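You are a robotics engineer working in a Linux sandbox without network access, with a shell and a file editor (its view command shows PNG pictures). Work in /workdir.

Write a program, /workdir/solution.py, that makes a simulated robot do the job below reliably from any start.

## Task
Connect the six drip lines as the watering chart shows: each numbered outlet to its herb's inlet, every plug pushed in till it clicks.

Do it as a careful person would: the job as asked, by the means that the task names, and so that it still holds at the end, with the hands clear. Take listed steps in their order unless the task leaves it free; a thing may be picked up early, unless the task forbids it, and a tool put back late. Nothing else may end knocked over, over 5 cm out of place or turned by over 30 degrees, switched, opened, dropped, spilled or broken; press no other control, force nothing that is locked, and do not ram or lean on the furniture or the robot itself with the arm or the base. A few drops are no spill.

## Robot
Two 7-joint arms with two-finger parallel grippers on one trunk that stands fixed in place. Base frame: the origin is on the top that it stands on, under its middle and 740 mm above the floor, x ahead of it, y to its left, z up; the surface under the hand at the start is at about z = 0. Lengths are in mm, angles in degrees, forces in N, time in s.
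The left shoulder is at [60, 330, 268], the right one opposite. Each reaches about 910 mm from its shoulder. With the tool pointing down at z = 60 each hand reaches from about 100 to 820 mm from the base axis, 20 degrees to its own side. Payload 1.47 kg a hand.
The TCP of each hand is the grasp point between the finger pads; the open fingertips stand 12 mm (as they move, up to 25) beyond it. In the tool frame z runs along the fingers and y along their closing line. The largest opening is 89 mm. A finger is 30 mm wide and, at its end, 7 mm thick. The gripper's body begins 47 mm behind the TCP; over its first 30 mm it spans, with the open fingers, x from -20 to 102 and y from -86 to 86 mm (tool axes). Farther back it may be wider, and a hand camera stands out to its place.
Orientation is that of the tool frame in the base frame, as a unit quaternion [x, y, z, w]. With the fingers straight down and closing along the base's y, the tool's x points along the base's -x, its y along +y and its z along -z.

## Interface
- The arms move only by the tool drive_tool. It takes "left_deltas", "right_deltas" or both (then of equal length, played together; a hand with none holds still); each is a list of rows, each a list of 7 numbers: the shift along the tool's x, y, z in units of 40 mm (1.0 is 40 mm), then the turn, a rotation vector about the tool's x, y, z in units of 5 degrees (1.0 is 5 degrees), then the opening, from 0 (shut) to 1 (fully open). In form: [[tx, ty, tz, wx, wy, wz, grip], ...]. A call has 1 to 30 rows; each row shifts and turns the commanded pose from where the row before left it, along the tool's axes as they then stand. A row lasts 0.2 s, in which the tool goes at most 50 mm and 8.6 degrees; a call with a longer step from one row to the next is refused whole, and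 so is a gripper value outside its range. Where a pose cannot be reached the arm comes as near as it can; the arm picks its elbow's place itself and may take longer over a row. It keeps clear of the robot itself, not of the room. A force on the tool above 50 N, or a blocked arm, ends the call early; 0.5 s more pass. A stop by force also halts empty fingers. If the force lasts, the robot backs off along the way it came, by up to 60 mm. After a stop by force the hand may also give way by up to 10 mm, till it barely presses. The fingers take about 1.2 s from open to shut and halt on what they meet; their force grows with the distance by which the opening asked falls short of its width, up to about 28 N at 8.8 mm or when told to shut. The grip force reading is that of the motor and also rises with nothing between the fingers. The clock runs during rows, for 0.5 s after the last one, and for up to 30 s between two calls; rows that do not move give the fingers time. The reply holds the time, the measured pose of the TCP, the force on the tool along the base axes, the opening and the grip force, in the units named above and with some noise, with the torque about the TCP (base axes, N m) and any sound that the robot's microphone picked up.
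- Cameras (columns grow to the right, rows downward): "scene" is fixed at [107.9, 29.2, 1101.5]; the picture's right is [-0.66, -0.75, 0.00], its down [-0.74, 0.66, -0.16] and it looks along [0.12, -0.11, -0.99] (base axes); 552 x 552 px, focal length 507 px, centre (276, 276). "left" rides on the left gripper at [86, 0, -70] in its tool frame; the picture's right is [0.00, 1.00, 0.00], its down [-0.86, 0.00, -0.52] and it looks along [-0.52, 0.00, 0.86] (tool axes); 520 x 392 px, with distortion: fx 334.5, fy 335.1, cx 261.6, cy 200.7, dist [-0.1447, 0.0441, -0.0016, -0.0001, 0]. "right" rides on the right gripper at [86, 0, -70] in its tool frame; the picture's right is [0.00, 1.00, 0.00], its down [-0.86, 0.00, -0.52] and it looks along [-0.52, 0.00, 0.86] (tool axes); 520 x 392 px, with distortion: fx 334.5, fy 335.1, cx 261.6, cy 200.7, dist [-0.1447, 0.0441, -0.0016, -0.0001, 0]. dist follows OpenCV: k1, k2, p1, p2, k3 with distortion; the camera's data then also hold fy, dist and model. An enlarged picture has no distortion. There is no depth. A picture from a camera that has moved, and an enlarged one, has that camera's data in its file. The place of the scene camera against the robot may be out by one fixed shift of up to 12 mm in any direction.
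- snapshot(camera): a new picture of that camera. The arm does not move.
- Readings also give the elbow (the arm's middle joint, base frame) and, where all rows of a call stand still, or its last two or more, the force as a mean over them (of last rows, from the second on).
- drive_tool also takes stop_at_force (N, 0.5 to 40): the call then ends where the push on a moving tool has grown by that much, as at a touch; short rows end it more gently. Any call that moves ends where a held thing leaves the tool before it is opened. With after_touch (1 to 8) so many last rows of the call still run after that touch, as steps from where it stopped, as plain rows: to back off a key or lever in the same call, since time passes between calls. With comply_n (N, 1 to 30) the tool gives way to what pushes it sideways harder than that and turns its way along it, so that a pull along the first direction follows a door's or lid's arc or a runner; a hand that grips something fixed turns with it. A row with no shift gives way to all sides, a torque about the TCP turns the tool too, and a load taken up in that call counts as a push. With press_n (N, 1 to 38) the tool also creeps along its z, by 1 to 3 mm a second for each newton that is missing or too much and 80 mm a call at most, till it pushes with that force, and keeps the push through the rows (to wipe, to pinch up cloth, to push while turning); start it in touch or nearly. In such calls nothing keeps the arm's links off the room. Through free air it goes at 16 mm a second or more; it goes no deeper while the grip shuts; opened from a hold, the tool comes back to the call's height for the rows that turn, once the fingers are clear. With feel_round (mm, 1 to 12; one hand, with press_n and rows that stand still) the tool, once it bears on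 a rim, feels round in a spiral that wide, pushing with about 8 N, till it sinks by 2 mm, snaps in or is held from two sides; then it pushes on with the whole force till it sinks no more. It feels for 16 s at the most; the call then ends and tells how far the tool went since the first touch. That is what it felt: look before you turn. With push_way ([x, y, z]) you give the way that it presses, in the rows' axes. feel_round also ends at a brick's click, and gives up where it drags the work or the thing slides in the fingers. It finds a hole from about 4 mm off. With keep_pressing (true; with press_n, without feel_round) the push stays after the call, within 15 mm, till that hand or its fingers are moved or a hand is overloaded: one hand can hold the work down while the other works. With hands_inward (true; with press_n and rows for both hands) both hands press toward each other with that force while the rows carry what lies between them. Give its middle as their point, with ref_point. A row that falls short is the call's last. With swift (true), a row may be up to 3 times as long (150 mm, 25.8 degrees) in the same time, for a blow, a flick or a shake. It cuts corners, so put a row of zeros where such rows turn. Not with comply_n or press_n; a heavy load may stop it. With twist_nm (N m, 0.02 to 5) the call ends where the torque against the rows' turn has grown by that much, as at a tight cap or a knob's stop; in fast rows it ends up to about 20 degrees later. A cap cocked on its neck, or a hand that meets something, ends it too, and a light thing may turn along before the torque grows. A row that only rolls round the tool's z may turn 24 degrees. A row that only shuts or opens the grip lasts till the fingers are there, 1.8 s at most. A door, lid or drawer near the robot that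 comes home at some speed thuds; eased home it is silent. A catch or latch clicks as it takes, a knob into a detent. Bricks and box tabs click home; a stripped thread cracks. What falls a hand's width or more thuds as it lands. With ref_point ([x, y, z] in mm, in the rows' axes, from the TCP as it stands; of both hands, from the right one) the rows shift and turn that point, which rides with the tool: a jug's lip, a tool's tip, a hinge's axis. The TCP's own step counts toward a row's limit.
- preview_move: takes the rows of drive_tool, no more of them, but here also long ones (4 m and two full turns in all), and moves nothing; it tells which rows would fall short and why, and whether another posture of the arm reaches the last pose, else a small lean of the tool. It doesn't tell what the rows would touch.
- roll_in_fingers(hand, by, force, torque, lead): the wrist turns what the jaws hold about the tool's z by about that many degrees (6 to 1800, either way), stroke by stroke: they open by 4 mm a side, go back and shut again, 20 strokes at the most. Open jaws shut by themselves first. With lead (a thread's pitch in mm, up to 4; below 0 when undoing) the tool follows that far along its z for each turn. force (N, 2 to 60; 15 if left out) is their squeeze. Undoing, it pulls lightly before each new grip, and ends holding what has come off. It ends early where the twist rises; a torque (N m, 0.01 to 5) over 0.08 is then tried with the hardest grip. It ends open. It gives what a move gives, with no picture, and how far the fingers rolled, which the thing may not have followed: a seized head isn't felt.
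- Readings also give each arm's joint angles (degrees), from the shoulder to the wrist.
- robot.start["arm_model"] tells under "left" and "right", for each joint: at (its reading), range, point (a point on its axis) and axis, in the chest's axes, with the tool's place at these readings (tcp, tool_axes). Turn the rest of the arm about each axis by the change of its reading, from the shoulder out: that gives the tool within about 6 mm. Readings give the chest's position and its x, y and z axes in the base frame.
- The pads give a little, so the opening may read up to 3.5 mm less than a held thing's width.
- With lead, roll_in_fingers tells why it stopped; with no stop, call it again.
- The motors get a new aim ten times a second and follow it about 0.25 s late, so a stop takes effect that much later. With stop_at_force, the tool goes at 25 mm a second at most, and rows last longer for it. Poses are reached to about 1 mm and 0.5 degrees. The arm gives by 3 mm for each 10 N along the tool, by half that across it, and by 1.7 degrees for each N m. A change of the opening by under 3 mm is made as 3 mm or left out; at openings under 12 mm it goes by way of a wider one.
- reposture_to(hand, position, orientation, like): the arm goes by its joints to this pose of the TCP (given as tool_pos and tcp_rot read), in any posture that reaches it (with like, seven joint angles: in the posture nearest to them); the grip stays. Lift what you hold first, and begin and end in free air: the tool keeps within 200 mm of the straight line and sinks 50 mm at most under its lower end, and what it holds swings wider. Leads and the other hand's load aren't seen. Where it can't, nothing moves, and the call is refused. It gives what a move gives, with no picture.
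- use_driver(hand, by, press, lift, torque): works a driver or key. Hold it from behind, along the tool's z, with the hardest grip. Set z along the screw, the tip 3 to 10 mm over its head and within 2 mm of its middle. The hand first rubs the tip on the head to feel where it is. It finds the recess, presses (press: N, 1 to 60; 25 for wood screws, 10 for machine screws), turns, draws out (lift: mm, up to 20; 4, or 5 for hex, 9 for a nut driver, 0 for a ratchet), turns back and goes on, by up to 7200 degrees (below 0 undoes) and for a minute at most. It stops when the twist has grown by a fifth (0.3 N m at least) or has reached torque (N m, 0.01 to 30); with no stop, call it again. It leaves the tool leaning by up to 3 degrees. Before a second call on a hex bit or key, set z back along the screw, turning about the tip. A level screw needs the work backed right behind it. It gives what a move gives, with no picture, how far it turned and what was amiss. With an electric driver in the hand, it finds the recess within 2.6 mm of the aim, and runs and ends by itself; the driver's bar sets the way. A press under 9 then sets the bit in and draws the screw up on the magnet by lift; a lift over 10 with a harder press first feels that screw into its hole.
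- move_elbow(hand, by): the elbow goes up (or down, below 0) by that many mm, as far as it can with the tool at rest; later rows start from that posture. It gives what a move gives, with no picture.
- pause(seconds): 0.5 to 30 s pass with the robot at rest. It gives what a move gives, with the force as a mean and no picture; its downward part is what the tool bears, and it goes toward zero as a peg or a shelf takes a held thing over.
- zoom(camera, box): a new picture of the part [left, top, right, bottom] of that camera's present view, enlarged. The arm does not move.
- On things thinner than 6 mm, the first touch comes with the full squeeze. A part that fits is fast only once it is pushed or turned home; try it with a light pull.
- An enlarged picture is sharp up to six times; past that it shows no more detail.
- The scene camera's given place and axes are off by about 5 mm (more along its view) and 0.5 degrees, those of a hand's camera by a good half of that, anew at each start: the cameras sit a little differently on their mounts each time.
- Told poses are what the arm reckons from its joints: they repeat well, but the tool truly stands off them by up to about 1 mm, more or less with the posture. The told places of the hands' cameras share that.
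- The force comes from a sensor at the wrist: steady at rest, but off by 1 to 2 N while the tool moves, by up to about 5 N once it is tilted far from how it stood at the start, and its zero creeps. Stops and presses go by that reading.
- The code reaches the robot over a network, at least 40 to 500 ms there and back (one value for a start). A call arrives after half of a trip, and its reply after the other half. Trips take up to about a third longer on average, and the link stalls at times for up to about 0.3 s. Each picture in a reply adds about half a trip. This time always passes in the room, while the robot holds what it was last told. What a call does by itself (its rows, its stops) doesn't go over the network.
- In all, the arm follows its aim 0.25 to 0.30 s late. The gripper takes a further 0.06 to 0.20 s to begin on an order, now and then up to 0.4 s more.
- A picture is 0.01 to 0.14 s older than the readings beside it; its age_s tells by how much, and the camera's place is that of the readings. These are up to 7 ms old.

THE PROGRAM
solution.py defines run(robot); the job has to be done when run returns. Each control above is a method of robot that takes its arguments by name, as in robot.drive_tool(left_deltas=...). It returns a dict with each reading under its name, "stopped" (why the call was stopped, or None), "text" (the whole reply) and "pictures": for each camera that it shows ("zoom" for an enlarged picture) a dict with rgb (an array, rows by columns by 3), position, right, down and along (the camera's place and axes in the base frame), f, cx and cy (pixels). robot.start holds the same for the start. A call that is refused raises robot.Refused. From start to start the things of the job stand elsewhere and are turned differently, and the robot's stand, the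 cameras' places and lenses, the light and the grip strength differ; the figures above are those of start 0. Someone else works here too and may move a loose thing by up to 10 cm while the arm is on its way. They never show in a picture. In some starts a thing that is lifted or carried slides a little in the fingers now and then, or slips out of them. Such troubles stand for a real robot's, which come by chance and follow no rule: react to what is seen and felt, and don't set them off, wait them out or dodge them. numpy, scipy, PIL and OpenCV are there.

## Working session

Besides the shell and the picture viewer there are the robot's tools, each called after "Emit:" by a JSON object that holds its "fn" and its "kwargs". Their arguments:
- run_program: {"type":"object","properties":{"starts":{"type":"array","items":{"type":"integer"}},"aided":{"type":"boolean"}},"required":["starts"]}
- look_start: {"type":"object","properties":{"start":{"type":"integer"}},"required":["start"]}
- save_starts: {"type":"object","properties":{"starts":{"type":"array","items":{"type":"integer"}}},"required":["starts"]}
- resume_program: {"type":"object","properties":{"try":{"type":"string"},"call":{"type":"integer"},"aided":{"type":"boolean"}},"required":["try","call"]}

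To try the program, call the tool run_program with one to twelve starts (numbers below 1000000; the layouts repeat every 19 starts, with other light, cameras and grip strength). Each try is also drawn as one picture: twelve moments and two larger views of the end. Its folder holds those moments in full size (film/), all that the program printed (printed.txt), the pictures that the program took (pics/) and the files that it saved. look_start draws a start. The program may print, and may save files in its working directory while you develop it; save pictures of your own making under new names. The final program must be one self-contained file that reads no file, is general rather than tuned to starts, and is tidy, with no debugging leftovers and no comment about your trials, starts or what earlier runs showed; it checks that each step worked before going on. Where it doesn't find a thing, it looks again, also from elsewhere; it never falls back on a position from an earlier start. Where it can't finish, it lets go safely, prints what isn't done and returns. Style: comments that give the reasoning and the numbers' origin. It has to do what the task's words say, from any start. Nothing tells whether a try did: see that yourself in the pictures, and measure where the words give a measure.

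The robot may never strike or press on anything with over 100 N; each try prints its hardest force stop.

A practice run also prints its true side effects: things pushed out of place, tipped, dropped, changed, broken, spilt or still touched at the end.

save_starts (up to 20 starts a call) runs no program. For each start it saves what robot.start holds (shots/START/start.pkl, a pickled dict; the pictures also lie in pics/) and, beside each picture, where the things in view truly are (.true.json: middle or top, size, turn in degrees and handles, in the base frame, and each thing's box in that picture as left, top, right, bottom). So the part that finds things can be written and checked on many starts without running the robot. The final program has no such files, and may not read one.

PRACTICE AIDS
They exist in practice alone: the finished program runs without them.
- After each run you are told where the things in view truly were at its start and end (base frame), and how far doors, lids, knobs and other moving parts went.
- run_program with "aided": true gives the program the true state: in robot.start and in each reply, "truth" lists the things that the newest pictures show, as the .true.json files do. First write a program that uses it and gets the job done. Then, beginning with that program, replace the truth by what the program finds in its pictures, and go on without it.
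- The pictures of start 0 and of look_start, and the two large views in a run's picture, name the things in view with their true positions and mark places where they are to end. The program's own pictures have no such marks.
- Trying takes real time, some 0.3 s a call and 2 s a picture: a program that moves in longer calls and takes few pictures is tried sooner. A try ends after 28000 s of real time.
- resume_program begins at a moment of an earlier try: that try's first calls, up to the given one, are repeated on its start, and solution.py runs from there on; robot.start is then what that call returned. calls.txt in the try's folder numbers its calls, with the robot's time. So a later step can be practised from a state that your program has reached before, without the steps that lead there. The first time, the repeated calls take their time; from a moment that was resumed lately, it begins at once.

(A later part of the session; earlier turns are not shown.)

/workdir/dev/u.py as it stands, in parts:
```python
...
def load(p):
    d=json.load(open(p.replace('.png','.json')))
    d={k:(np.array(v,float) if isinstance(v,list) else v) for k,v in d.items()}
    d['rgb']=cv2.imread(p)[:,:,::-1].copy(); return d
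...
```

```bash
cd /workdir; for s in 0 2 3 4 5 7 8 9 10 11 12 16; do echo "== $s"; grep -E "Trying|Looking|Stopped|done|All six|Error|pop|corrected|STEP.* (pull|shift)" runs/019_start$s/printed.txt | cut -c1-190; done
```

```text
== 0
[77] Trying again: the white plug sits badly in the fingers.
[256] corrected 4.7
[323] STEP t=474 pull white [ 426. -465.    9.] ('inlet 4 from the left', None, False)
[335] STEP t=499 pull white [ 423. -415.    9.] ('inlet 4 from the left', None, False)
[347] STEP t=524 pull white [ 385. -394.    9.] ('inlet 4 from the left', None, False)
[612] All six lines are connected as the chart shows.
== 2
[93] Trying again: the fingers fit nowhere round the green line.
[96] STEP t=163 shift_backward white [324. 305.   9.] ('outlet 2 from the left', 'right', False)
[102] Trying again: the right arm cannot take the white plug where it has to go.
[186] STEP t=312 pull white [324. 313.   9.] ('outlet 2 from the left', None, False)
[553] Trying again: the orange plug sits badly in the fingers.
[575] corrected 4.0
[741] Trying again: stopped in row 14 (right hand): the force on the tool changed by as much as was asked; the commanded pose now lies on the row's line, as far along as the tool got.
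[765] Trying again: the green plug sits badly in the fingers.
[784] Trying again: stopped in row 9 (right hand): the force on the tool changed by as much as was asked; the commanded pose now lies on the row's line, as far along as the tool got.
[871] Trying again: stopped in row 8 (right hand): the force on the tool changed by as much as was asked; the commanded pose now lies on the row's line, as far along as the tool got.
[924] All six lines are connected as the chart shows.
== 3
[72] Trying again: the fingers fit nowhere round the green line.
[75] STEP t=121 pull white [374. 185.   9.] ('outlet 2 from the left', None, False)
[132] Trying again: the fingers fit nowhere round the green line.
[163] STEP t=253 shift_backward green [321. 179.   9.] ('outlet 4 from the left', 'left', False)
[269] corrected 4.7
[283] Trying again: the red plug did not stay in inlet 5 from the left.
[411] corrected 0.4
[420] corrected 3.7
[521] corrected 2.7
[531] corrected 5.8
[540] corrected 2.8
[548] Trying again: the green plug did not click into inlet 6 from the left.
[581] corrected 4.3
[591] corrected 0.8
[600] corrected 3.6
[607] Trying again: the green plug did not click into inlet 6 from the left.
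[640] corrected 3.7
[649] Trying again: the green plug sits badly in the fingers.
[687] corrected 7.8
[697] corrected 3.9
[706] corrected 2.9
[713] Trying again: the green plug did not click into inlet 6 from the left.
[751] Trying again: the green plug sits badly in the fingers.
[765] STEP t=1143 shift green [ 208. -538.    9.] ('inlet 6 from the left', 'right', False)
[811] corrected 3.8
[819] corrected 2.0
[828] corrected 3.6
[835] Trying again: the green plug did not click into inlet 6 from the left.
[836] Not done: no plug is in inlet 1 from the left, inlet 5 from the left, inlet 6 from the left.
== 4
[216] Trying again: the fingers fit nowhere round the red line.
[387] STEP t=547 pull white [ 392. -375.    9.] ('inlet 4 from the left', None, False)
[412] STEP t=586 pull white [ 414. -357.    9.] ('inlet 4 from the left', None, False)
[537] Trying again: the right arm fell short.
[608] Trying again: the right arm fell short.
[612] STEP t=882 shift_backward red [222. 366.   9.] ('inlet 2 from the left', 'left', True)
[725] All six lines are connected as the chart shows.
== 5
[183] Trying again: the fingers fit nowhere round the blue line.
[195] Trying again: the fingers fit nowhere round the blue line.
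[198] STEP t=293 shift_backward blue [238. 187.   9.] ('outlet 4 from the left', 'left', True)
[469] Trying again: the fingers do not fit round the orange line.
[473] STEP t=720 pull white [ 383. -508.    9.] ('inlet 4 from the left', None, False)
[473] Trying again: the fingers fit nowhere round the white line.
[506] STEP t=780 pull orange [412.  40.   9.] ('inlet 3 from the left', None, False)
[547] STEP t=851 pull white [ 382. -509.    9.] ('inlet 4 from the left', None, False)
[547] Trying again: the fingers fit nowhere round the white line.
[558] STEP t=870 pull white [ 383. -508.    9.] ('inlet 4 from the left', None, False)
[558] Trying again: the fingers fit nowhere round the white line.
[591] STEP t=916 pull white [ 385. -509.    9.] ('inlet 4 from the left', None, False)
[591] Trying again: the fingers fit nowhere round the white line.
[593] STEP t=916 pull white [ 385. -509.    9.] ('inlet 4 from the left', None, False)
[593] Trying again: the fingers fit nowhere round the white line.
[595] STEP t=916 pull white [ 385. -509.    9.] ('inlet 4 from the left', None, False)
[595] Trying again: the fingers fit nowhere round the white line.
[596] Not done: no plug is in inlet 4 from the left.
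== 7
[359] corrected 4.9
[513] STEP t=808 pull white [383. 369.   9.] ('inlet 1 from the left', None, False)
[513] Trying again: the fingers fit nowhere round the white line.
[515] STEP t=808 pull white [383. 369.   9.] ('inlet 1 from the left', None, False)
[515] Trying again: the fingers fit nowhere round the white line.
[517] STEP t=808 pull white [383. 369.   9.] ('inlet 1 from the left', None, False)
[517] Trying again: the fingers fit nowhere round the white line.
[519] STEP t=808 pull white [383. 369.   9.] ('inlet 1 from the left', None, False)
[519] Trying again: the fingers fit nowhere round the white line.
[521] STEP t=808 pull white [383. 369.   9.] ('inlet 1 from the left', None, False)
[521] Trying again: the fingers fit nowhere round the white line.
[523] STEP t=808 pull white [383. 369.   9.] ('inlet 1 from the left', None, False)
[523] Trying again: the fingers fit nowhere round the white line.
[525] STEP t=808 pull white [383. 369.   9.] ('inlet 1 from the left', None, False)
[525] Trying again: the fingers fit nowhere round the white line.
[527] STEP t=808 pull white [383. 369.   9.] ('inlet 1 from the left', None, False)
[527] Trying again: the fingers fit nowhere round the white line.
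[529] STEP t=808 pull white [383. 369.   9.] ('inlet 1 from the left', None, False)
[529] Trying again: the fingers fit nowhere round the white line.
[530] Not done: no plug is in inlet 1 from the left.
== 8
[71] Trying again: the fingers fit nowhere round the orange line.
[219] STEP t=322 shift_backward blue [239. 280.   9.] ('outlet 6 from the left', 'left', True)
[294] Trying again: stopped in row 6 (left hand): the force on the tool changed by as much as was asked; the commanded pose now lies on the row's line, as far along as the tool got.
[493] STEP t=760 shift_backward green [ 369. -282.    9.] ('inlet 6 from the left', 'right', False)
[563] All six lines are connected as the chart shows.
== 9
[55] corrected 5.7
[66] corrected 3.0
[84] Trying again: the white plug did not stay in outlet 2 from the left.
[135] STEP t=212 pull white [438. -72.   9.] ('outlet 2 from the left', None, False)
[140] Trying again: the fingers do not fit round the white line.
[155] STEP t=247 pull white [ 359. -406.    9.] ('outlet 3 from the left', None, False)
[155] Trying again: the fingers fit nowhere round the white line.
[195] Trying again: the left arm fell short.
[210] STEP t=336 shift_backward white [ 370. -429.    9.] ('outlet 3 from the left', 'right', False)
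[340] Trying again: the left arm fell short.
[369] Trying again: the left arm fell short.
[397] STEP t=666 shift_backward green [313. 231.   9.] ('outlet 2 from the left', 'left', False)
[437] Trying again: the left arm fell short.
[484] STEP t=827 pull green [401. 109.   9.] ('outlet 2 from the left', None, False)
[484] Trying again: the fingers fit nowhere round the green line.
[498] STEP t=845 pull green [401. 109.   9.] ('outlet 2 from the left', None, False)
[498] Trying again: the fingers fit nowhere round the green line.
[499] Not done: no plug is in inlet 1 from the left, inlet 2 from the left, inlet 3 from the left, outlet 2 from the left, outlet 4 from the left, outlet 6 from the left, inlet 4 from the le
== 10
[56] Trying again: the white plug sits badly in the fingers.
[109] corrected 2.7
[120] corrected 4.0
[370] corrected 2.9
[425] Trying again: the yellow plug sits badly in the fingers.
[578] STEP t=886 pull white [ 393. -380.    9.] ('inlet 6 from the left', None, False)
[578] Trying again: the fingers fit nowhere round the white line.
[580] STEP t=886 pull white [ 393. -380.    9.] ('inlet 6 from the left', None, False)
[580] Trying again: the fingers fit nowhere round the white line.
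[582] STEP t=886 pull white [ 393. -380.    9.] ('inlet 6 from the left', None, False)
[582] Trying again: the fingers fit nowhere round the white line.
[584] STEP t=886 pull white [ 393. -380.    9.] ('inlet 6 from the left', None, False)
[584] Trying again: the fingers fit nowhere round the white line.
[586] STEP t=886 pull white [ 393. -380.    9.] ('inlet 6 from the left', None, False)
[586] Trying again: the fingers fit nowhere round the white line.
[588] STEP t=886 pull white [ 393. -380.    9.] ('inlet 6 from the left', None, False)
[588] Trying again: the fingers fit nowhere round the white line.
[590] STEP t=886 pull white [ 393. -380.    9.] ('inlet 6 from the left', None, False)
[590] Trying again: the fingers fit nowhere round the white line.
[591] Not done: no plug is in inlet 6 from the left.
== 11
[193] STEP t=287 shift_backward red [ 207. -301.    9.] ('outlet 1 from the left', 'right', True)
[298] STEP t=454 pull white [ 431. -298.    9.] ('inlet 4 from the left', None, False)
[298] Trying again: the fingers fit nowhere round the white line.
[352] STEP t=540 pull white [ 430. -298.    9.] ('inlet 4 from the left', None, False)
[352] Trying again: the fingers fit nowhere round the white line.
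[356] STEP t=547 shift_backward red [217. 382.   9.] ('inlet 2 from the left', 'left', True)
[422] STEP t=657 pull white [ 431. -298.    9.] ('inlet 4 from the left', None, False)
[422] Trying again: the fingers fit nowhere round the white line.
[443] STEP t=685 pull white [ 431. -299.    9.] ('inlet 4 from the left', None, False)
[443] Trying again: the fingers fit nowhere round the white line.
[564] STEP t=854 pull white [ 418. -241.    9.] ('inlet 4 from the left', None, False)
[564] Trying again: the fingers fit nowhere round the white line.
[578] STEP t=869 pull white [ 418. -242.    9.] ('inlet 4 from the left', None, False)
[578] Trying again: the fingers fit nowhere round the white line.
[592] STEP t=884 pull white [ 418. -241.    9.] ('inlet 4 from the left', None, False)
[592] Trying again: the fingers fit nowhere round the white line.
[606] STEP t=899 pull white [ 418. -242.    9.] ('inlet 4 from the left', None, False)
[606] Trying again: the fingers fit nowhere round the white line.
[620] STEP t=914 pull white [ 418. -241.    9.] ('inlet 4 from the left', None, False)
[620] Trying again: the fingers fit nowhere round the white line.
[621] Not done: no plug is in inlet 4 from the left.
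== 12
[191] corrected 2.6
[318] STEP t=465 shift_backward white [ 364. -366.    9.] ('inlet 4 from the left', 'right', False)
[358] Trying again: the white plug sits badly in the fingers.
[548] corrected 0.7
[570] STEP t=865 shift_backward red [187. 337.   9.] ('inlet 1 from the left', 'left', True)
[584] Trying again: the left arm cannot take the red plug where it has to go.
[594] STEP t=911 pull red [186. 336.   9.] ('inlet 1 from the left', None, False)
[599] Trying again: the right arm fell short.
[603] STEP t=929 pull red [186. 336.   9.] ('inlet 1 from the left', None, False)
[608] Trying again: the right arm fell short.
[613] STEP t=948 pull red [186. 336.   9.] ('inlet 1 from the left', None, False)
[618] Trying again: the right arm fell short.
[622] STEP t=965 pull red [187. 336.   9.] ('inlet 1 from the left', None, False)
[627] Trying again: the right arm fell short.
[631] STEP t=983 pull red [186. 336.   9.] ('inlet 1 from the left', None, False)
[636] Trying again: the right arm fell short.
[641] STEP t=1002 pull red [186. 336.   9.] ('inlet 1 from the left', None, False)
[647] Trying again: the right arm fell short.
[651] STEP t=1020 pull red [186. 336.   9.] ('inlet 1 from the left', None, False)
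[657] Trying again: the right arm fell short.
[658] Not done: no plug is in inlet 1 from the left.
== 16
[283] Trying again: the right arm fell short.
[466] Trying again: the green plug sits badly in the fingers.
[477] STEP t=775 shift green [ 108. -175.    9.] ('inlet 5 from the left', 'left', False)
[483] Trying again: the left arm cannot take the green plug where it has to go.
[487] STEP t=792 pull green [ 108. -175.    9.] ('inlet 5 from the left', None, False)
[493] Trying again: the left arm fell short.
[497] STEP t=810 shift green [ 107. -175.    9.] ('inlet 5 from the left', 'left', False)
[503] Trying again: the left arm cannot take the green plug where it has to go.
[507] STEP t=826 pull green [ 108. -175.    9.] ('inlet 5 from the left', None, False)
[513] Trying again: the left arm fell short.
[517] STEP t=845 shift green [ 108. -175.    9.] ('inlet 5 from the left', 'left', False)
[523] Trying again: the left arm cannot take the green plug where it has to go.
[527] STEP t=862 pull white [ 402. -404.    9.] ('inlet 4 from the left', None, False)
[527] Trying again: the fingers fit nowhere round the white line.
[529] STEP t=862 pull white [ 402. -404.    9.] ('inlet 4 from the left', None, False)
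[529] Trying again: the fingers fit nowhere round the white line.
[530] Not done: no plug is in inlet 1 from the left, inlet 4 from the left, inlet 5 from the left, inlet 6 from the left.
```

```bash
cd /workdir && cat dev/plans.py dev/pics.py dev/calls.py dev/pushes.py; cp -r src src_019
```

```text
# dev/plans.py RUN cols [scale] [from to]: the overview plans of a run, upright
import pickle,sys,glob,cv2,numpy as np
P=pickle.load(open(glob.glob(f'/workdir/runs/{sys.argv[1]}')[0]+'/plans.pkl','rb')); cols=int(sys.argv[2]); S=float(sys.argv[3]) if len(sys.argv)>3 else .5
a,b=map(int,sys.argv[4:6]) if len(sys.argv)>4 else (0,9999)
ims=[]
for i,side,c,j in P:
    if a<=i<=b:
        im=np.ascontiguousarray(np.transpose(cv2.imdecode(j,1),(1,0,2))[::-1,::-1,::-1][:380,:620]); im=cv2.resize(im,None,fx=S,fy=S,interpolation=cv2.INTER_AREA)
        cv2.putText(im,f'{i}',(3,im.shape[0]-5),0,0.5,(255,0,255),1); ims.append(im)
while len(ims)%cols: ims.append(ims[0]*0)
cv2.imwrite('/workdir/pics/a.png',np.vstack([np.hstack(ims[i:i+cols]) for i in range(0,len(ims),cols)]))
exec(open('/workdir/dev/lg.py').read())
L=getlog(sys.argv[1]); cols=int(sys.argv[2]); ims=[]
for i in map(int,sys.argv[3:]):
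    while not L[i][2].get('pictures'): i-=1
    im=cv2.resize(np.ascontiguousarray(pic(L[i])['rgb'][::-1,::-1]),(520,392)); cv2.putText(im,str(i),(3,14),0,0.5,(255,0,255),1); ims.append(im)
save('a.png',grid(ims,cols))
exec(open('/workdir/dev/lg.py').read())
L=getlog(sys.argv[1]); a,b=int(sys.argv[2]),int(sys.argv[3])
for i in range(a,min(b+1,len(L))):
    n,k,r=L[i]
    h='left' if 'left_deltas' in k else 'right' if 'right_deltas' in k else k.get('hand')
    if h and h+'_tool_pos' in r:
        R=Rotation.from_quat(r[h+'_tcp_rot']).as_matrix()
        print(i,n[:5],h,len(k.get(h+'_deltas',[])),'t%.1f'%r['time'],np.array(r[h+'_tool_pos']),'yaw %.0f'%wrap(yaw_of(R[:,1])-90),np.round(r[h+'_joint angles']).astype(int),'F',np.array(r[h+'_ft_force']),'op',r[h+'_opening'],r.get('heard',''),(r['stopped'] or '')[:110])
    else: print(i,n,str(r.get('refused',''))[:200], r.get('text','')[:200] if n=='preview_move' else '')
import sys,re,glob
for f in sorted(glob.glob(f'/workdir/runs/{sys.argv[1]}/printed.txt')):
    print(f.split('/')[-2]); cur=''
    for l in open(f):
        if 'STEP' in l: who=' '.join(l.split()[4:5])+' '+(re.findall(r"'(\w+ \d)",l) or [''])[0]
        if 'in hand' in l: op=l.split()[-1]
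        if 'entered' in l: cur=f'{l.split()[0]} {who} op{op} e{l.split()[2]}'
        if 'felt' in l: cur+=' felt'
        m=re.search(r'push (\S+) \[\s*(\S+)\s+(\S+)\s+([^\s\]]+)',l)
        if m: cur+=' %.1f:%.0f'%(float(m[1]),-float(m[2]))
        if 'clicked' in l: print('  ',cur,l.split()[2])
```

```bash
cd /workdir && cat > dev/lastplans.py <<'E'
# dev/lastplans.py cols scale RUN:side[:call] ...
import pickle,sys,glob,cv2,numpy as np
cols=int(sys.argv[1]); S=float(sys.argv[2]); ims=[]
for a in sys.argv[3:]:
    a=a.split(':'); P=pickle.load(open(glob.glob(f'/workdir/runs/{a[0]}')[0]+'/plans.pkl','rb')); upto=int(a[2]) if len(a)>2 else 9999
    i,side,c,j=[p for p in P if p[1]==int(a[1]) and p[0]<=upto][-1]
    im=np.ascontiguousarray(np.transpose(cv2.imdecode(j,1),(1,0,2))[::-1,::-1,::-1][:380,:620]); im=cv2.resize(im,None,fx=S,fy=S,interpolation=cv2.INTER_AREA)
    cv2.putText(im,f'{a[0]} {i}',(3,im.shape[0]-5),0,0.5,(255,0,255),1); ims.append(im)
while len(ims)%cols: ims.append(ims[0]*0)
cv2.imwrite('/workdir/pics/a.png',np.vstack([np.hstack(ims[i:i+cols]) for i in range(0,len(ims),cols)]))
E
python3 dev/lastplans.py 2 1.1 019_start5:-1 019_start7:1 019_start10:-1 019_start11:-1:298 019_start11:-1 019_start16:-1
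```

```text
(no output)
```

View /workdir/pics/a.png

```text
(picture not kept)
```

```bash
cd /workdir; sed -i "s/l.split()\[4:5\]/l.split()[4:5]/" dev/pushes.py; python3 dev/pushes.py '019_start[39]' | cut -c1-170; python3 dev/pushes.py '019_start10' | cut -c1-170
```

```text
019_start3
   [48] orange outlet 5 op90 e3.9 3.9:3 5.2:6 7.2:7 7.9:10 8.6:13 9.4:16 13.1:13 True
   [106] white outlet 3 op16.1 e2.7 2.7:6 2.8:10 6.1:8 6.9:12 7.7:15 8.4:19 10.7:17 12.3:19 True
   [150] blue outlet 2 op90 e3.2 3.2:4 5.0:5 7.0:5 7.9:9 8.2:11 8.8:14 12.4:11 True
   [196] green outlet 4 op90 e4.1 4.1:3 4.4:5 5.1:7 5.6:10 7.7:10 8.3:12 8.9:15 9.0:16 9.5:19 10.2:22 13.9:19 True
   [231] yellow outlet 1 op90 e4.1 4.1:4 6.0:6 8.0:5 8.8:9 9.5:12 10.6:16 14.1:12 True
   [267] red inlet 5 op91 e-4.7 -4.7:0 -4.6:5 -4.7:11 False
   [275] red inlet 5 op91 e4.0 4.0:3 4.9:6 5.9:10 6.6:12 10.1:11 True
   [319] red outlet 6 op90 e3.8 3.8:3 5.6:6 7.6:7 8.3:10 9.1:13 9.9:17 14.1:13 True
   [362] orange inlet 3 op90 e3.9 3.9:2 5.1:4 8.1:4 9.1:6 10.6:9 11.8:11 13.9:11 True
   [409] blue inlet 4 op91 e-0.6 -0.6:1 -0.6:6 -0.4:11 False
   [417] blue inlet 4 op91 e-3.4 -3.4:1 -3.4:4 -3.7:10 -3.7:17 False
   [426] blue inlet 4 op92 e2.7 felt 7.7:0 7.8:6 7.6:11 8.0:16 8.5:19 12.3:16 True
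   [473] yellow inlet 2 op90 e3.9 3.9:3 5.1:5 7.5:5 8.0:10 8.9:14 9.7:16 11.6:14 13.8:16 True
   [518] green inlet 6 op91 e-3.5 -3.5:0 -3.4:5 -2.7:9 -2.7:18 False
   [529] green inlet 6 op91 e-5.8 -5.8:0 -5.8:7 -5.8:14 False
   [537] green inlet 6 op91 e-1.1 felt 5.4:0 5.6:4 5.9:13 False
   [579] green inlet 6 op90 e-4.2 -4.2:0 -4.3:5 -4.3:14 False
   [589] green inlet 6 op86 e-0.8 -0.8:1 -0.9:6 -0.8:14 False
   [597] green inlet 6 op87 e-1.1 felt 4.2:1 4.2:6 5.1:11 False
   [638] green inlet 6 op90 e-3.6 -3.6:1 -3.7:7 -3.7:12 False
   [685] green inlet 6 op91 e-7.6 -7.6:1 -7.8:9 -7.8:14 False
   [695] green inlet 6 op88 e-3.8 -3.8:1 -3.9:6 -3.9:12 False
   [703] green inlet 6 op90 e-0.6 felt 5.1:1 5.3:8 5.8:12 False
   [809] green inlet 6 op90 e-3.9 -3.9:0 -3.9:5 -3.8:14 False
   [817] green inlet 6 op90 e-1.9 -1.9:1 -2.0:6 -2.0:14 False
   [825] green inlet 6 op89 e-1.8 felt 4.8:-0 4.8:6 5.1:10 False
019_start9
   [50] white outlet 2 op16.0 e-1.4 -1.4:1 -1.3:4 -1.2:9 2.1:6 2.4:10 3.0:13 False
   [63] white outlet 2 op16.0 e2.5 2.5:6 3.3:8 5.4:8 5.7:12 False
   [72] white outlet 2 op16.0 e2.6 felt 7.9:2 7.8:6 7.8:9 7.8:14 8.3:16 9.1:19 12.6:16 True
   [116] orange outlet 5 op88 e4.2 4.2:1 5.5:4 6.7:5 9.1:5 9.8:9 10.6:12 11.4:15 15.0:13 True
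   [254] white outlet 3 op16.0 e4.0 4.0:2 4.8:4 6.7:6 8.7:5 9.4:9 10.5:12 13.4:12 14.9:12 True
   [294] yellow outlet 1 op89 e3.0 3.0:5 4.4:7 6.9:7 7.0:10 7.4:14 8.3:17 8.8:20 12.1:17 True
019_start10
   [74] orange outlet 2 op90 e4.1 4.1:2 4.8:5 5.8:7 8.0:8 8.6:11 9.3:14 9.7:17 10.1:19 14.1:15 True
   [105] white outlet 4 op15.9 e1.3 1.3:6 1.8:10 5.0:7 5.4:10 6.0:13 False
   [117] white outlet 4 op14.5 e0.5 0.5:9 4.1:7 4.3:9 4.7:12 False
   [126] white outlet 4 op14.5 e3.5 felt 8.7:2 8.6:4 8.7:8 8.7:10 9.0:14 9.5:17 9.9:18 10.3:20 10.4:23 13.9:22 True
   [160] green outlet 6 op89 e3.7 3.7:1 4.6:3 5.9:5 8.1:5 8.7:8 9.4:10 9.9:12 11.2:15 13.9:12 True
   [192] yellow outlet 5 op89 e3.8 3.8:4 5.0:6 7.4:6 8.1:10 8.6:12 9.4:16 10.0:20 13.9:16 True
   [229] red outlet 3 op90 e3.5 3.5:3 5.8:4 7.2:6 8.5:8 9.6:11 11.8:12 True
   [278] blue inlet 2 op90 e4.0 4.0:3 6.2:4 7.3:5 8.6:10 10.0:12 12.0:13 True
   [320] blue outlet 1 op89 e3.5 3.5:2 5.6:6 6.1:8 6.8:10 8.6:12 11.4:13 True
   [366] orange inlet 4 op90 e0.8 0.8:1 1.4:5 3.2:5 4.6:8 5.8:12 False
   [377] orange inlet 4 op89 e4.8 4.8:2 5.9:4 7.5:5 9.9:6 10.7:9 11.9:12 14.5:13 15.9:13 True
   [444] green inlet 5 op89 e4.1 4.1:2 6.9:4 8.2:6 9.7:9 12.1:9 True
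   [528] yellow inlet 3 op89 e4.1 4.1:2 5.1:3 8.4:4 9.5:6 10.4:9 12.7:9 14.7:10 True
   [563] red inlet 1 op90 e4.4 4.4:1 4.7:4 6.2:6 8.5:7 9.1:9 9.8:13 10.8:16 14.7:14 True
```

```bash
cd /workdir && awk -F'[][]' '$2>=250 && $2<=284 || $2>=503 && $2<=548' runs/019_start3/printed.txt | grep -v "loose\|hop" | cut -c1-210
```

```text
[254] close [ 203.9 -500.6    9.2] yaw -89.3 pitch 0.5 roll -0.2 clarity 3.26 true [ 1.1 -0.4 -0.3] tilt 90
[257] pick [ 204.  -500.5    9.6] yaw -89.4 pitch -0.1 roll 0.0 clarity 3.37 lean 0 [ 29.6 -13.6 -57.6 157.7 143.9 -31.5  93.1] true [ 1.  -0.5 -0.6] tilt 90
[259]    down [-0.2  0.3 -0.9] [0.2 1.  1.7] True
[261] shut 16.1 [-2.   2.4 12.7] 28.8 None
[265] in hand [-1.  -0.2 -0.2] tip [-1.  -0.4 -0.4] yaw -0.4 pitch -0.4 roll 0.2 clarity 2.46 opening 16.1 true [ 1.8 -0.8  0.4] tilt 91
[265] ring [-5.5 -0.5  2.3] clarity 2.14 [  97.4  -40.  -100.3  134.   121.3  -46.3   36.2]
[267] entered -4.7 [-4.7 -0.2 -0.7] [-0.3  0.8  0.6] True
[267]    push -4.7 [-0.5  0.1 -0.2] [ 0.2  0.6 -0. ] [-4.7 -0.2 -0.7]
[268]    push -4.6 [-5.4 -1.4  0.8] [-0.  -0.2  0.2] [-4.6 -0.2 -0.7]
[269]    push -4.7 [-11.2   0.1   2.4] [-0.2  0.6 -0.2] [-4.7 -0.2 -0.7]
[269] corrected 4.7
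[270] clicked False depth 0.1 [ 0.1  0.5 -2.7] [-2.9 -0.4 -1.1]
[273] in hand [-1.5  0.1  0.5] tip [-1.5  0.   1.4] yaw -0.3 pitch 2.0 roll 0.7 clarity 2.06 opening 16.1 true [-1.  -0.9  2.2] tilt 91
[273] ring [-5.8 -0.4  2.5] clarity 2.03 [ 95.6 -39.9 -98.8 134.9 121.4 -46.   35.8]
[275] entered 4.0 [ 4.  -0.7  0.4] [-3.1  0.8  1.3] False
[275]    push 4.0 [-3.4  0.   0.4] [ 0.2 -0.   0.3] [ 4.  -0.7  0.4]
[276]    push 4.9 [-6.3 -0.1  2.1] [-0.3  0.2 -0.2] [ 4.9 -0.4  0.4]
[277]    push 5.9 [-9.7 -0.7  3.2] [0.1 0.2 0.1] [ 5.9 -0.8  0.2]
[278]    push 6.6 [-11.5  -1.2   1.9] [0.1 0.5 0.2] [ 6.6 -0.6  0.1]
[279] heard snap
[279]    push 10.1 [-10.8  -0.1   0.9] [-0.  -0.  -0.1] [10.1 -0.6  0.1]
[280] clicked True depth 10.1 [10.1 -0.6  0.2] [-2.4 -1.4 -4.3]
[283] seated? inlet 5 from the left red [-4.1 -0.5  1.8] clarity 2.65
[283] Trying again: the red plug did not stay in inlet 5 from the left.
[283] settle right False [ 96.1 -42.3 -93.7 126.  127.  -56.4  30.1] [ 133.1 -523.1  482. ]
[503] close [ 266.6 -389.7    8.9] yaw -105.1 pitch 11.9 roll 0.2 clarity 2.81 true [-0.4  0.6  1.9] tilt 97
[506] pick [ 266.8 -388.8   10.1] yaw -105.0 pitch 7.2 roll 0.2 clarity 3.02 lean 0 [  6.7 -34.4 -20.  176.8 -29.   40.7 -61.8] true [-0.6 -0.2  0.8] tilt 97
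[508]    down [0.4 0.3 1.6] [0.  0.1 1.3] True
[510] shut 16.1 [0.6 1.  6.2] 29.8 None
[514] in hand [-1.4  0.7 -0.4] tip [-1.5  0.6 -3.1] yaw -0.1 pitch -6.2 roll 3.6 clarity 1.81 opening 16.1 true [ 0.1 -2.  -0.2] tilt 85
[516] in hand [ 0.8 -0.9 -0.6] tip [ 0.8 -0.9  0. ] yaw -0.1 pitch 1.3 roll 1.3 clarity 1.99 opening 16.1 true [-0.7 -1.2  0.2] tilt 91
[516] ring [-4.7  2.6  4. ] clarity 2.10 [  50.7  -53.   -94.1  145.9  -72.6   45.2 -170.2]
[518] entered -3.5 [-3.5  0.2 -1.5] [-0.3  0.9  0.4] True
[518]    push -3.5 [-0.4  0.1  0.1] [-0.1  0.2  0.2] [-3.5  0.2 -1.5]
[519]    push -3.4 [-4.7  0.2  0.1] [-0.1  0.5  0.3] [-3.3 -0.9 -0.8]
[520]    push -2.7 [-8.9 -1.1  0.7] [ 0.3  0.3 -0.1] [-2.7 -1.6 -1.3]
[521]    push -2.7 [-18.1  -0.1   4.6] [-0.1 -0.   0.3] [-2.6 -1.7 -1.3]
[521] corrected 2.7
[522] clicked False depth -0.6 [-0.6 -0.8  0.5] [-0.2  0.   0.2]
[525] in hand [-5.7 -0.3 -0.1] tip [-5.7 -1.3 -0.8] yaw -2.3 pitch -1.7 roll 21.9 clarity 2.16 opening 14.0 true [ 1.6 -1.1 -1.6] tilt 89
[527] in hand [-0.  -0.1 -0.3] tip [-0.  -0.2 -0.3] yaw -0.1 pitch -0.0 roll 21.3 clarity 2.08 opening 14.0 true [ 0.7 -1.2 -1. ] tilt 91
[527] ring [-5.4  2.6  4.3] clarity 2.24 [  50.6  -53.5  -93.7  145.6  -71.9   45.5 -173.3]
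[529] entered -5.8 [-5.8  0.3 -0.5] [-0.5  1.   0.3] True
[529]    push -5.8 [-0.5  0.2 -0.1] [-0.   0.2  0.1] [-5.8  0.3 -0.5]
[530]    push -5.8 [-7.1  0.4  1.6] [0.2 0.2 0.3] [-5.8  0.  -1. ]
[531]    push -5.8 [-13.5   0.8   3.4] [-0.3  0.4  0. ] [-5.8  0.2 -1.3]
[531] corrected 5.8
[532] clicked False depth -0.3 [-0.3  1.5 -2.2] [-1.8 -0.2 -0.4]
[535] in hand [-0.7  0.5  0.1] tip [-0.8  0.4  1.7] yaw -0.2 pitch 3.6 roll 23.6 clarity 1.97 opening 14.0 true [-3.6 -2.7  2.4] tilt 91
[535] ring [-5.1  2.9  4.2] clarity 2.16 [  48.2  -53.7  -92.7  146.7  -71.4   45.2 -174.4]
[537] entered -1.1 [-1.1  0.7 -0.5] [-0.7  1.4  0.3] True
[538] felt 5.4 [5.3 2.4 1.6] [-0.3  0.7  0.7] stopped in row 2 (right hand): it sank and bears again, or is held from two sides; the commanded pose is now the measured one
[538]    push 5.4 [-0.4  0.   0.2] [-0.4  1.9  0.2] [5.3 2.4 1.6]
[539]    push 5.6 [-4.5  0.2 -0.9] [0.1 0.2 0.3] [5.6 2.3 2.1]
[540]    push 5.9 [-13.1   0.9   3.6] [-0.3  0.4 -0. ] [5.8 2.3 2.1]
[540] corrected 2.8
[542] clicked False depth 8.7 [8.7 2.6 0.7] [-6.1 -0.5 -0.7]
[548] Trying again: the green plug did not click into inlet 6 from the left.
```

```bash
cd /workdir && for s in 3 9 10 2; do echo "== $s"; grep -E "mount|from the left \[" runs/019_start$s/printed.txt | grep -v seated| cut -c1-70 | sed 's/from the left//' | paste - - - -; grep -E "\] ring \[" runs/019_start$s/printed.txt | sed 's/clarity//' | cut -c1-34 | paste - - - - -; done
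```

```text
== 3
[14] mount [ 0.5 -0.6  1. ]	[23] mount [-4.5 -3.9  4.6]	[25] inlet 1  [439.7 229.9  42.2] -1.2 outlet 3 from the 	[25] inlet 2  [438.9 130.1  42.6] -1.2 outlet 1 from the 
[25] inlet 3  [435.6  30.6  45.6] -1.2 outlet 5 from the 	[25] outlet 1  [437.7 -68.1  43.6] 0.7 inlet 2 from the l	[25] outlet 2  [ 438.2 -103.9   43.4] 0.7 inlet 4 from th	[25] outlet 3  [ 438.5 -139.8   42.9] 0.7 inlet 1 from th
[25] outlet 4  [ 439.5 -175.7   42. ] 0.7 inlet 6 from th	[25] outlet 5  [ 439.4 -211.4   42.1] 0.7 inlet 3 from th	[25] outlet 6  [ 439.9 -247.5   41.7] 0.7 inlet 5 from th	[25] inlet 4  [ 441.  -347.9   41. ] 1.0 outlet 2 from th
[25] inlet 5  [ 442.4 -448.8   40. ] 1.0 outlet 6 from th	[25] inlet 6  [ 444.5 -550.9   38.4] 1.0 outlet 4 from th		
[46] ring [-1.3 -1.7  1.1]  2.29 [	[104] ring [ 0.  -1.2 -0.1]  2.31 	[148] ring [ 0.6 -1.8 -0.5]  2.10 	[194] ring [-0.7 -2.2  0.9]  2.13 	[229] ring [ 0.1 -1.1 -0.3]  2.01 
[265] ring [-5.5 -0.5  2.3]  2.14 	[273] ring [-5.8 -0.4  2.5]  2.03 	[317] ring [-2.2 -0.4  0.9]  2.27 	[360] ring [ 1.8 -0.3 -2. ]  1.87 	[407] ring [-3.9 -1.5  1.6]  2.12 
[415] ring [-3.9 -2.   1.2]  2.09 	[424] ring [-4.3 -1.7  1.8]  1.71 	[471] ring [0.1 0.1 0.1]  2.13 [ -	[516] ring [-4.7  2.6  4. ]  2.10 	[527] ring [-5.4  2.6  4.3]  2.24 
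[535] ring [-5.1  2.9  4.2]  2.16 	[577] ring [-4.6  2.6  3.5]  2.21 	[587] ring [-5.8  2.6  4.8]  2.17 	[595] ring [-5.5  2.7  4.3]  2.12 	[636] ring [-5.5  2.7  4.2]  2.15 
[683] ring [-6.3  2.2  3.7]  2.18 	[693] ring [-6.8  2.3  3.8]  2.18 	[701] ring [-6.8  2.4  3.9]  2.14 	[807] ring [-4.6  2.4  4. ]  2.07 	[815] ring [-5.1  2.7  4.2]  2.23 
[823] ring [-5.7  2.6  4.4]  2.15 				
== 9
[13] mount [0.6 1.8 0.9]	[22] mount [ 2.   0.8 -8.6]	[24] inlet 1  [440.  278.8  41.9] -0.3 outlet 3 from the 	[24] inlet 2  [439.7 178.6  42.2] -0.3 outlet 1 from the 
[24] inlet 3  [438.9  78.8  42.8] -0.3 outlet 5 from the 	[24] outlet 1  [442.9 -20.3  42.3] -0.4 inlet 2 from the 	[24] outlet 2  [442.3 -56.6  42.2] -0.4 inlet 4 from the 	[24] outlet 3  [442.1 -92.7  42.5] -0.4 inlet 1 from the 
[24] outlet 4  [ 441.7 -128.8   42.5] -0.4 inlet 6 from t	[24] outlet 5  [ 441.3 -164.9   42.5] -0.4 inlet 3 from t	[24] outlet 6  [ 441.6 -201.2   42.3] -0.4 inlet 5 from t	[24] inlet 4  [ 440.9 -301.3   42.5] -0.6 outlet 2 from t
[24] inlet 5  [ 440.  -401.4   42.5] -0.6 outlet 6 from t	[24] inlet 6  [ 438.8 -501.1   43.4] -0.6 outlet 4 from t		
[48] ring [-4.5  0.2  1. ]  1.96 [	[61] ring [-4.3  0.2  1.4]  2.16 [	[70] ring [-5.  -0.2  1.4]  2.17 [	[114] ring [-2.1  0.5  1.2]  2.33 	[187] ring [ 8.1  0.2 -4.8]  0.64 
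[252] ring [-2.9  0.8  1. ]  2.23 	[292] ring [-3.5  0.5  1. ]  2.12 			
== 10
[14] mount [-2.  -0.5  7.5]	[23] mount [ 0.2 -1.1 -1.8]	[25] inlet 1  [438.7 280.2  42.7] 0.3 outlet 3 from the l	[25] inlet 2  [439.6 180.5  42.4] 0.3 outlet 1 from the l
[25] inlet 3  [439.8  80.5  42.7] 0.3 outlet 5 from the l	[25] outlet 1  [439.8 -19.4  43.7] 0.5 inlet 2 from the l	[25] outlet 2  [440.1 -55.2  43.4] 0.5 inlet 4 from the l	[25] outlet 3  [440.  -91.1  43.2] 0.5 inlet 1 from the l
[25] outlet 4  [ 440.2 -127.    43.3] 0.5 inlet 6 from th	[25] outlet 5  [ 440.6 -162.8   43.1] 0.5 inlet 3 from th	[25] outlet 6  [ 441.7 -198.9   42.8] 0.5 inlet 5 from th	[25] inlet 4  [ 442.3 -299.1   41.9] 0.1 outlet 2 from th
[25] inlet 5  [ 442.2 -399.6   41.7] 0.1 outlet 6 from th	[25] inlet 6  [ 442.7 -500.6   41.1] 0.1 outlet 4 from th		
[72] ring [-2.4 -0.6 -0. ]  1.98 [	[103] ring [-2.  -0.7 -0.3]  2.01 	[115] ring [-0.7 -0.8 -0.8]  1.90 	[124] ring [-0.7 -0.8 -0.9]  1.96 	[158] ring [-3.9 -0.8  0.5]  2.03 
[190] ring [-1.4 -0.6  0.2]  2.22 	[227] ring [-0.6 -0.9 -0.5]  2.23 	[276] ring [-1.3 -0.3  0.7]  2.01 	[318] ring [ 0.4 -1.  -1.5]  2.17 	[364] ring [-4.   0.1  1.6]  2.02 
[375] ring [-3.5 -0.2  1.4]  2.06 	[442] ring [-2.9  0.2  1.4]  2.11 	[526] ring [-1.3 -0.3  0.5]  1.81 	[561] ring [-0.8 -0.1  0.7]  2.15 	
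== 2
[13] mount [ 4.8 -2.7 -2.7]	[22] mount [1.9 1.6 0.9]	[24] inlet 1  [439.4 429.6  41.2] 0.1 outlet 3 from the l	[24] inlet 2  [439.  329.5  41.8] 0.1 outlet 1 from the l
[24] inlet 3  [439.6 229.2  41.1] 0.1 outlet 5 from the l	[24] outlet 1  [438.5 129.3  42.7] 0.0 inlet 2 from the l	[24] outlet 2  [438.6  93.3  42.8] 0.0 inlet 4 from the l	[24] outlet 3  [438.5  57.5  42.9] 0.0 inlet 1 from the l
[24] outlet 4  [438.3  21.6  43.2] 0.0 inlet 6 from the l	[24] outlet 5  [438.7 -14.5  43.2] 0.0 inlet 3 from the l	[24] outlet 6  [438.6 -50.4  43.2] 0.0 inlet 5 from the l	[24] inlet 4  [ 440.  -149.7   42.1] 0.2 outlet 2 from th
[24] inlet 5  [ 440.3 -249.8   41.9] 0.2 outlet 6 from th	[24] inlet 6  [ 440.6 -349.9   41.7] 0.2 outlet 4 from th		
[44] ring [-0.7  0.5 -0.3]  2.32 [	[170] ring [ 0.5  0.5 -0.2]  2.44 	[246] ring [-1.3  0.8  0.2]  2.10 	[294] ring [ 0.8  1.  -0.8]  2.58 	[450] ring [-1.   0.7  0.6]  2.48 
[463] ring [-0.5  0.5 -0.2]  2.43 	[501] ring [-2.3 -0.4  0.6]  2.23 	[571] ring [-2.1  0.9  1.9]  2.06 	[579] ring [-1.8  0.9  1.4]  2.07 	[616] ring [-0.4  0.3 -0.6]  2.37 
[669] ring [-1.6 -0.4  0.7]  2.14 	[707] ring [-0.1  0.6  0.8]  2.02 	[812] ring [-1.7  0.7  1.8]  2.09 	[894] ring [-1.9 -0.3  0.9]  2.33 	
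```

```bash
cd /workdir && awk -F'[][]' '$2>=36 && $2<=84' runs/019_start9/printed.txt | grep -v "loose\|hop\|push" | cut -c1-210; grep -B7 "fell short" runs/019_start9/printed.txt | grep -v "loose\|hop\|push" | cut -c1-210
```

```text
[38] pick [368.1 233.    9.3] yaw 89.8 pitch 0.5 roll 0.0 clarity 3.65 lean 0 [ 17.6  -6.3   5.  155.  -10.6  34.3 -58.6] 
[40]    down [-0.2  0.3 -0.1] [-0.3  0.2  0.9] True
[42] shut 16.0 [1.8 1.  3.5] 29.0 None
[46] in hand [-2.5  0.2  0.1] tip [-2.5 -0.1 -0.4] yaw -0.5 pitch -1.3 roll 4.8 clarity 2.47 opening 16.0 
[48] in hand [ 1.  -0.1  0.3] tip [ 0.9 -0.7  0. ] yaw -1.4 pitch -0.7 roll 5.5 clarity 2.46 opening 16.0 
[48] ring [-4.5  0.2  1. ] clarity 1.96 [  32.9   20.1   18.3  123.5  -22.8   34.2 -111.2]
[50] entered -1.4 [-1.4 -0.3 -0.2] [-1.2 -0.1  0.5] True
[55] corrected 5.7
[56] clicked False depth 8.7 [ 8.7 -0.4 -3.1] [-3.7 -1.7 -2.5]
[59] in hand [-2.8 -0.1  0.4] tip [-2.9 -0.3  1.8] yaw -0.5 pitch 3.2 roll 0.6 clarity 2.71 opening 16.0 
[61] in hand [0.1 0.3 1. ] tip [ 0.1  0.1 -0.4] yaw -0.5 pitch -3.2 roll 4.0 clarity 2.66 opening 16.0 
[61] ring [-4.3  0.2  1.4] clarity 2.16 [  31.3   20.3   19.9  122.5  -19.6   36.2 -112.5]
[63] entered 2.5 [ 2.5 -0.4 -0.5] [-5.7  0.4  0.6] False
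[66] corrected 3.0
[67] clicked False depth 8.6 [ 8.6 -0.4 -1.9] [-4.4 -1.5 -1.5]
[70] in hand [-1.5 -0.6  0.7] tip [-1.6 -0.3 -1.5] yaw 0.6 pitch -5.0 roll 3.5 clarity 2.59 opening 16.0 
[70] ring [-5.  -0.2  1.4] clarity 2.17 [  33.3   19.1   18.7  124.4  -23.6   34.3 -107.2]
[72] entered 2.6 [ 2.6  0.  -1.1] [-3.8  0.3 -1.1] False
[73] felt 7.9 [ 7.9 -0.2 -0.6] [-1.4  0.2  0.1] stopped in row 2 (left hand): it sank and bears again, or is held from two sides; the commanded pose is now the measured one
[79] heard snap
[81] clicked True depth 12.7 [12.7 -0.7 -0.8] [-5.5 -1.9 -2.2]
[84] seated? outlet 2 from the left white [-3.7 -0.9  0.7] clarity 4.29
[84] Trying again: the white plug did not stay in outlet 2 from the left.
[174] pick [295.  239.8   9.2] yaw 89.8 pitch 0.0 roll 1.0 clarity 2.30 lean 0 [ 11.8 -21.2  18.2 168.3   0.7  35.2 -62.6] true [ 0.   0.2 -0.2] tilt 90
[176]    down [ 0.5 -0.1 -0.3] [-0.6  0.8  0.9] True
[178] shut 16.0 [-4.9  0.6  8.8] 29.0 None
[183] in hand [-0.7  0.1 -0.4] tip [-1.3  0.   5.1] yaw -0.3 pitch 12.7 roll 2.7 clarity 1.35 opening 16.0 true [-0.5  0.6  5.2] tilt 114
[185] in hand [-2.7  0.2  0.3] tip [-3.   0.4 -3.4] yaw 0.5 pitch -8.5 roll 4.4 clarity 1.57 opening 16.0 true [1.9 0.2 8.1] tilt 114
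[187] in hand [-1.   0.2  0.4] tip [-1.   0.8 -0.2] yaw 1.4 pitch -1.4 roll 4.9 clarity 1.39 opening 16.0 true [ 1.9 -0.1  8.6] tilt 122
[187] ring [ 8.1  0.2 -4.8] clarity 0.64 [  22.9   23.3   28.1  119.5  -20.4   40.1 -116.2]
[195] Trying again: the left arm fell short.
--
[321] STEP t=515 connect green [312. 234.   9.] ('outlet 2 from the left', 'left', False)
[323] close [310.6 231.5  10.9] yaw 79.8 pitch -6.2 roll 1.2 clarity 2.59 true [ 0.3  0.5 -0.8] tilt 84
[326] pick [310.5 231.5  10.9] yaw 79.9 pitch -6.1 roll 1.8 clarity 2.78 lean 0 [  0.3 -20.5  31.7 166.5   7.2  33.5 -76.1] true [ 0.3  0.5 -0.8] tilt 84
[328]    down [-0.3  0.4 -2.4] [-0.9  0.6  0. ] False
[330] shut 15.6 [-0.6  1.  -0.1] 27.8 None
[340] Trying again: the left arm fell short.
--
[352] close [311.  230.6  11.6] yaw 77.5 pitch -9.3 roll 0.1 clarity 2.68 true [-0.2 -0.5 -0.4] tilt 80
[355] pick [310.8 230.7  11.4] yaw 77.4 pitch -9.6 roll 0.4 clarity 2.73 lean 0 [ 47.2  10.5 -16.1 136.5 173.6 -36.  114.2] true [-0.1 -0.7 -0.2] tilt 80
[357]    down [-0.8 -0.4 -4.1] [-0.9  0.8  0.1] False
[359] shut 15.6 [0.9 0.4 2.4] 28.2 None
[369] Trying again: the left arm fell short.
--
[414] STEP t=705 connect green [296. 275.   9.] ('outlet 2 from the left', 'left', False)
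[416] close [294.1 272.5  10.6] yaw 83.3 pitch 0.2 roll -11.4 clarity 2.78 true [-0.2  0.5 -0.6] tilt 90
[419] pick [294.  272.8  10. ] yaw 83.4 pitch 0.1 roll -11.2 clarity 2.73 lean 0 [ 14.7 -25.2   7.6 172.1  -6.2  35.  -69.6] true [-0.1  0.2  0. ] tilt 90
[421]    down [-0.3 -0.6 -0.9] [-1.7  0.2  0.4] True
[423] shut 15.6 [-2.7 -1.   5.5] 28.9 None
[428] in hand [-4.8  0.2 -0.6] tip [-4.9  1.3  1. ] yaw 2.4 pitch 3.7 roll -18.3 clarity 1.21 opening 13.6 true [ 2.6 -0.6  4.4] tilt 120
[437] Trying again: the left arm fell short.
```

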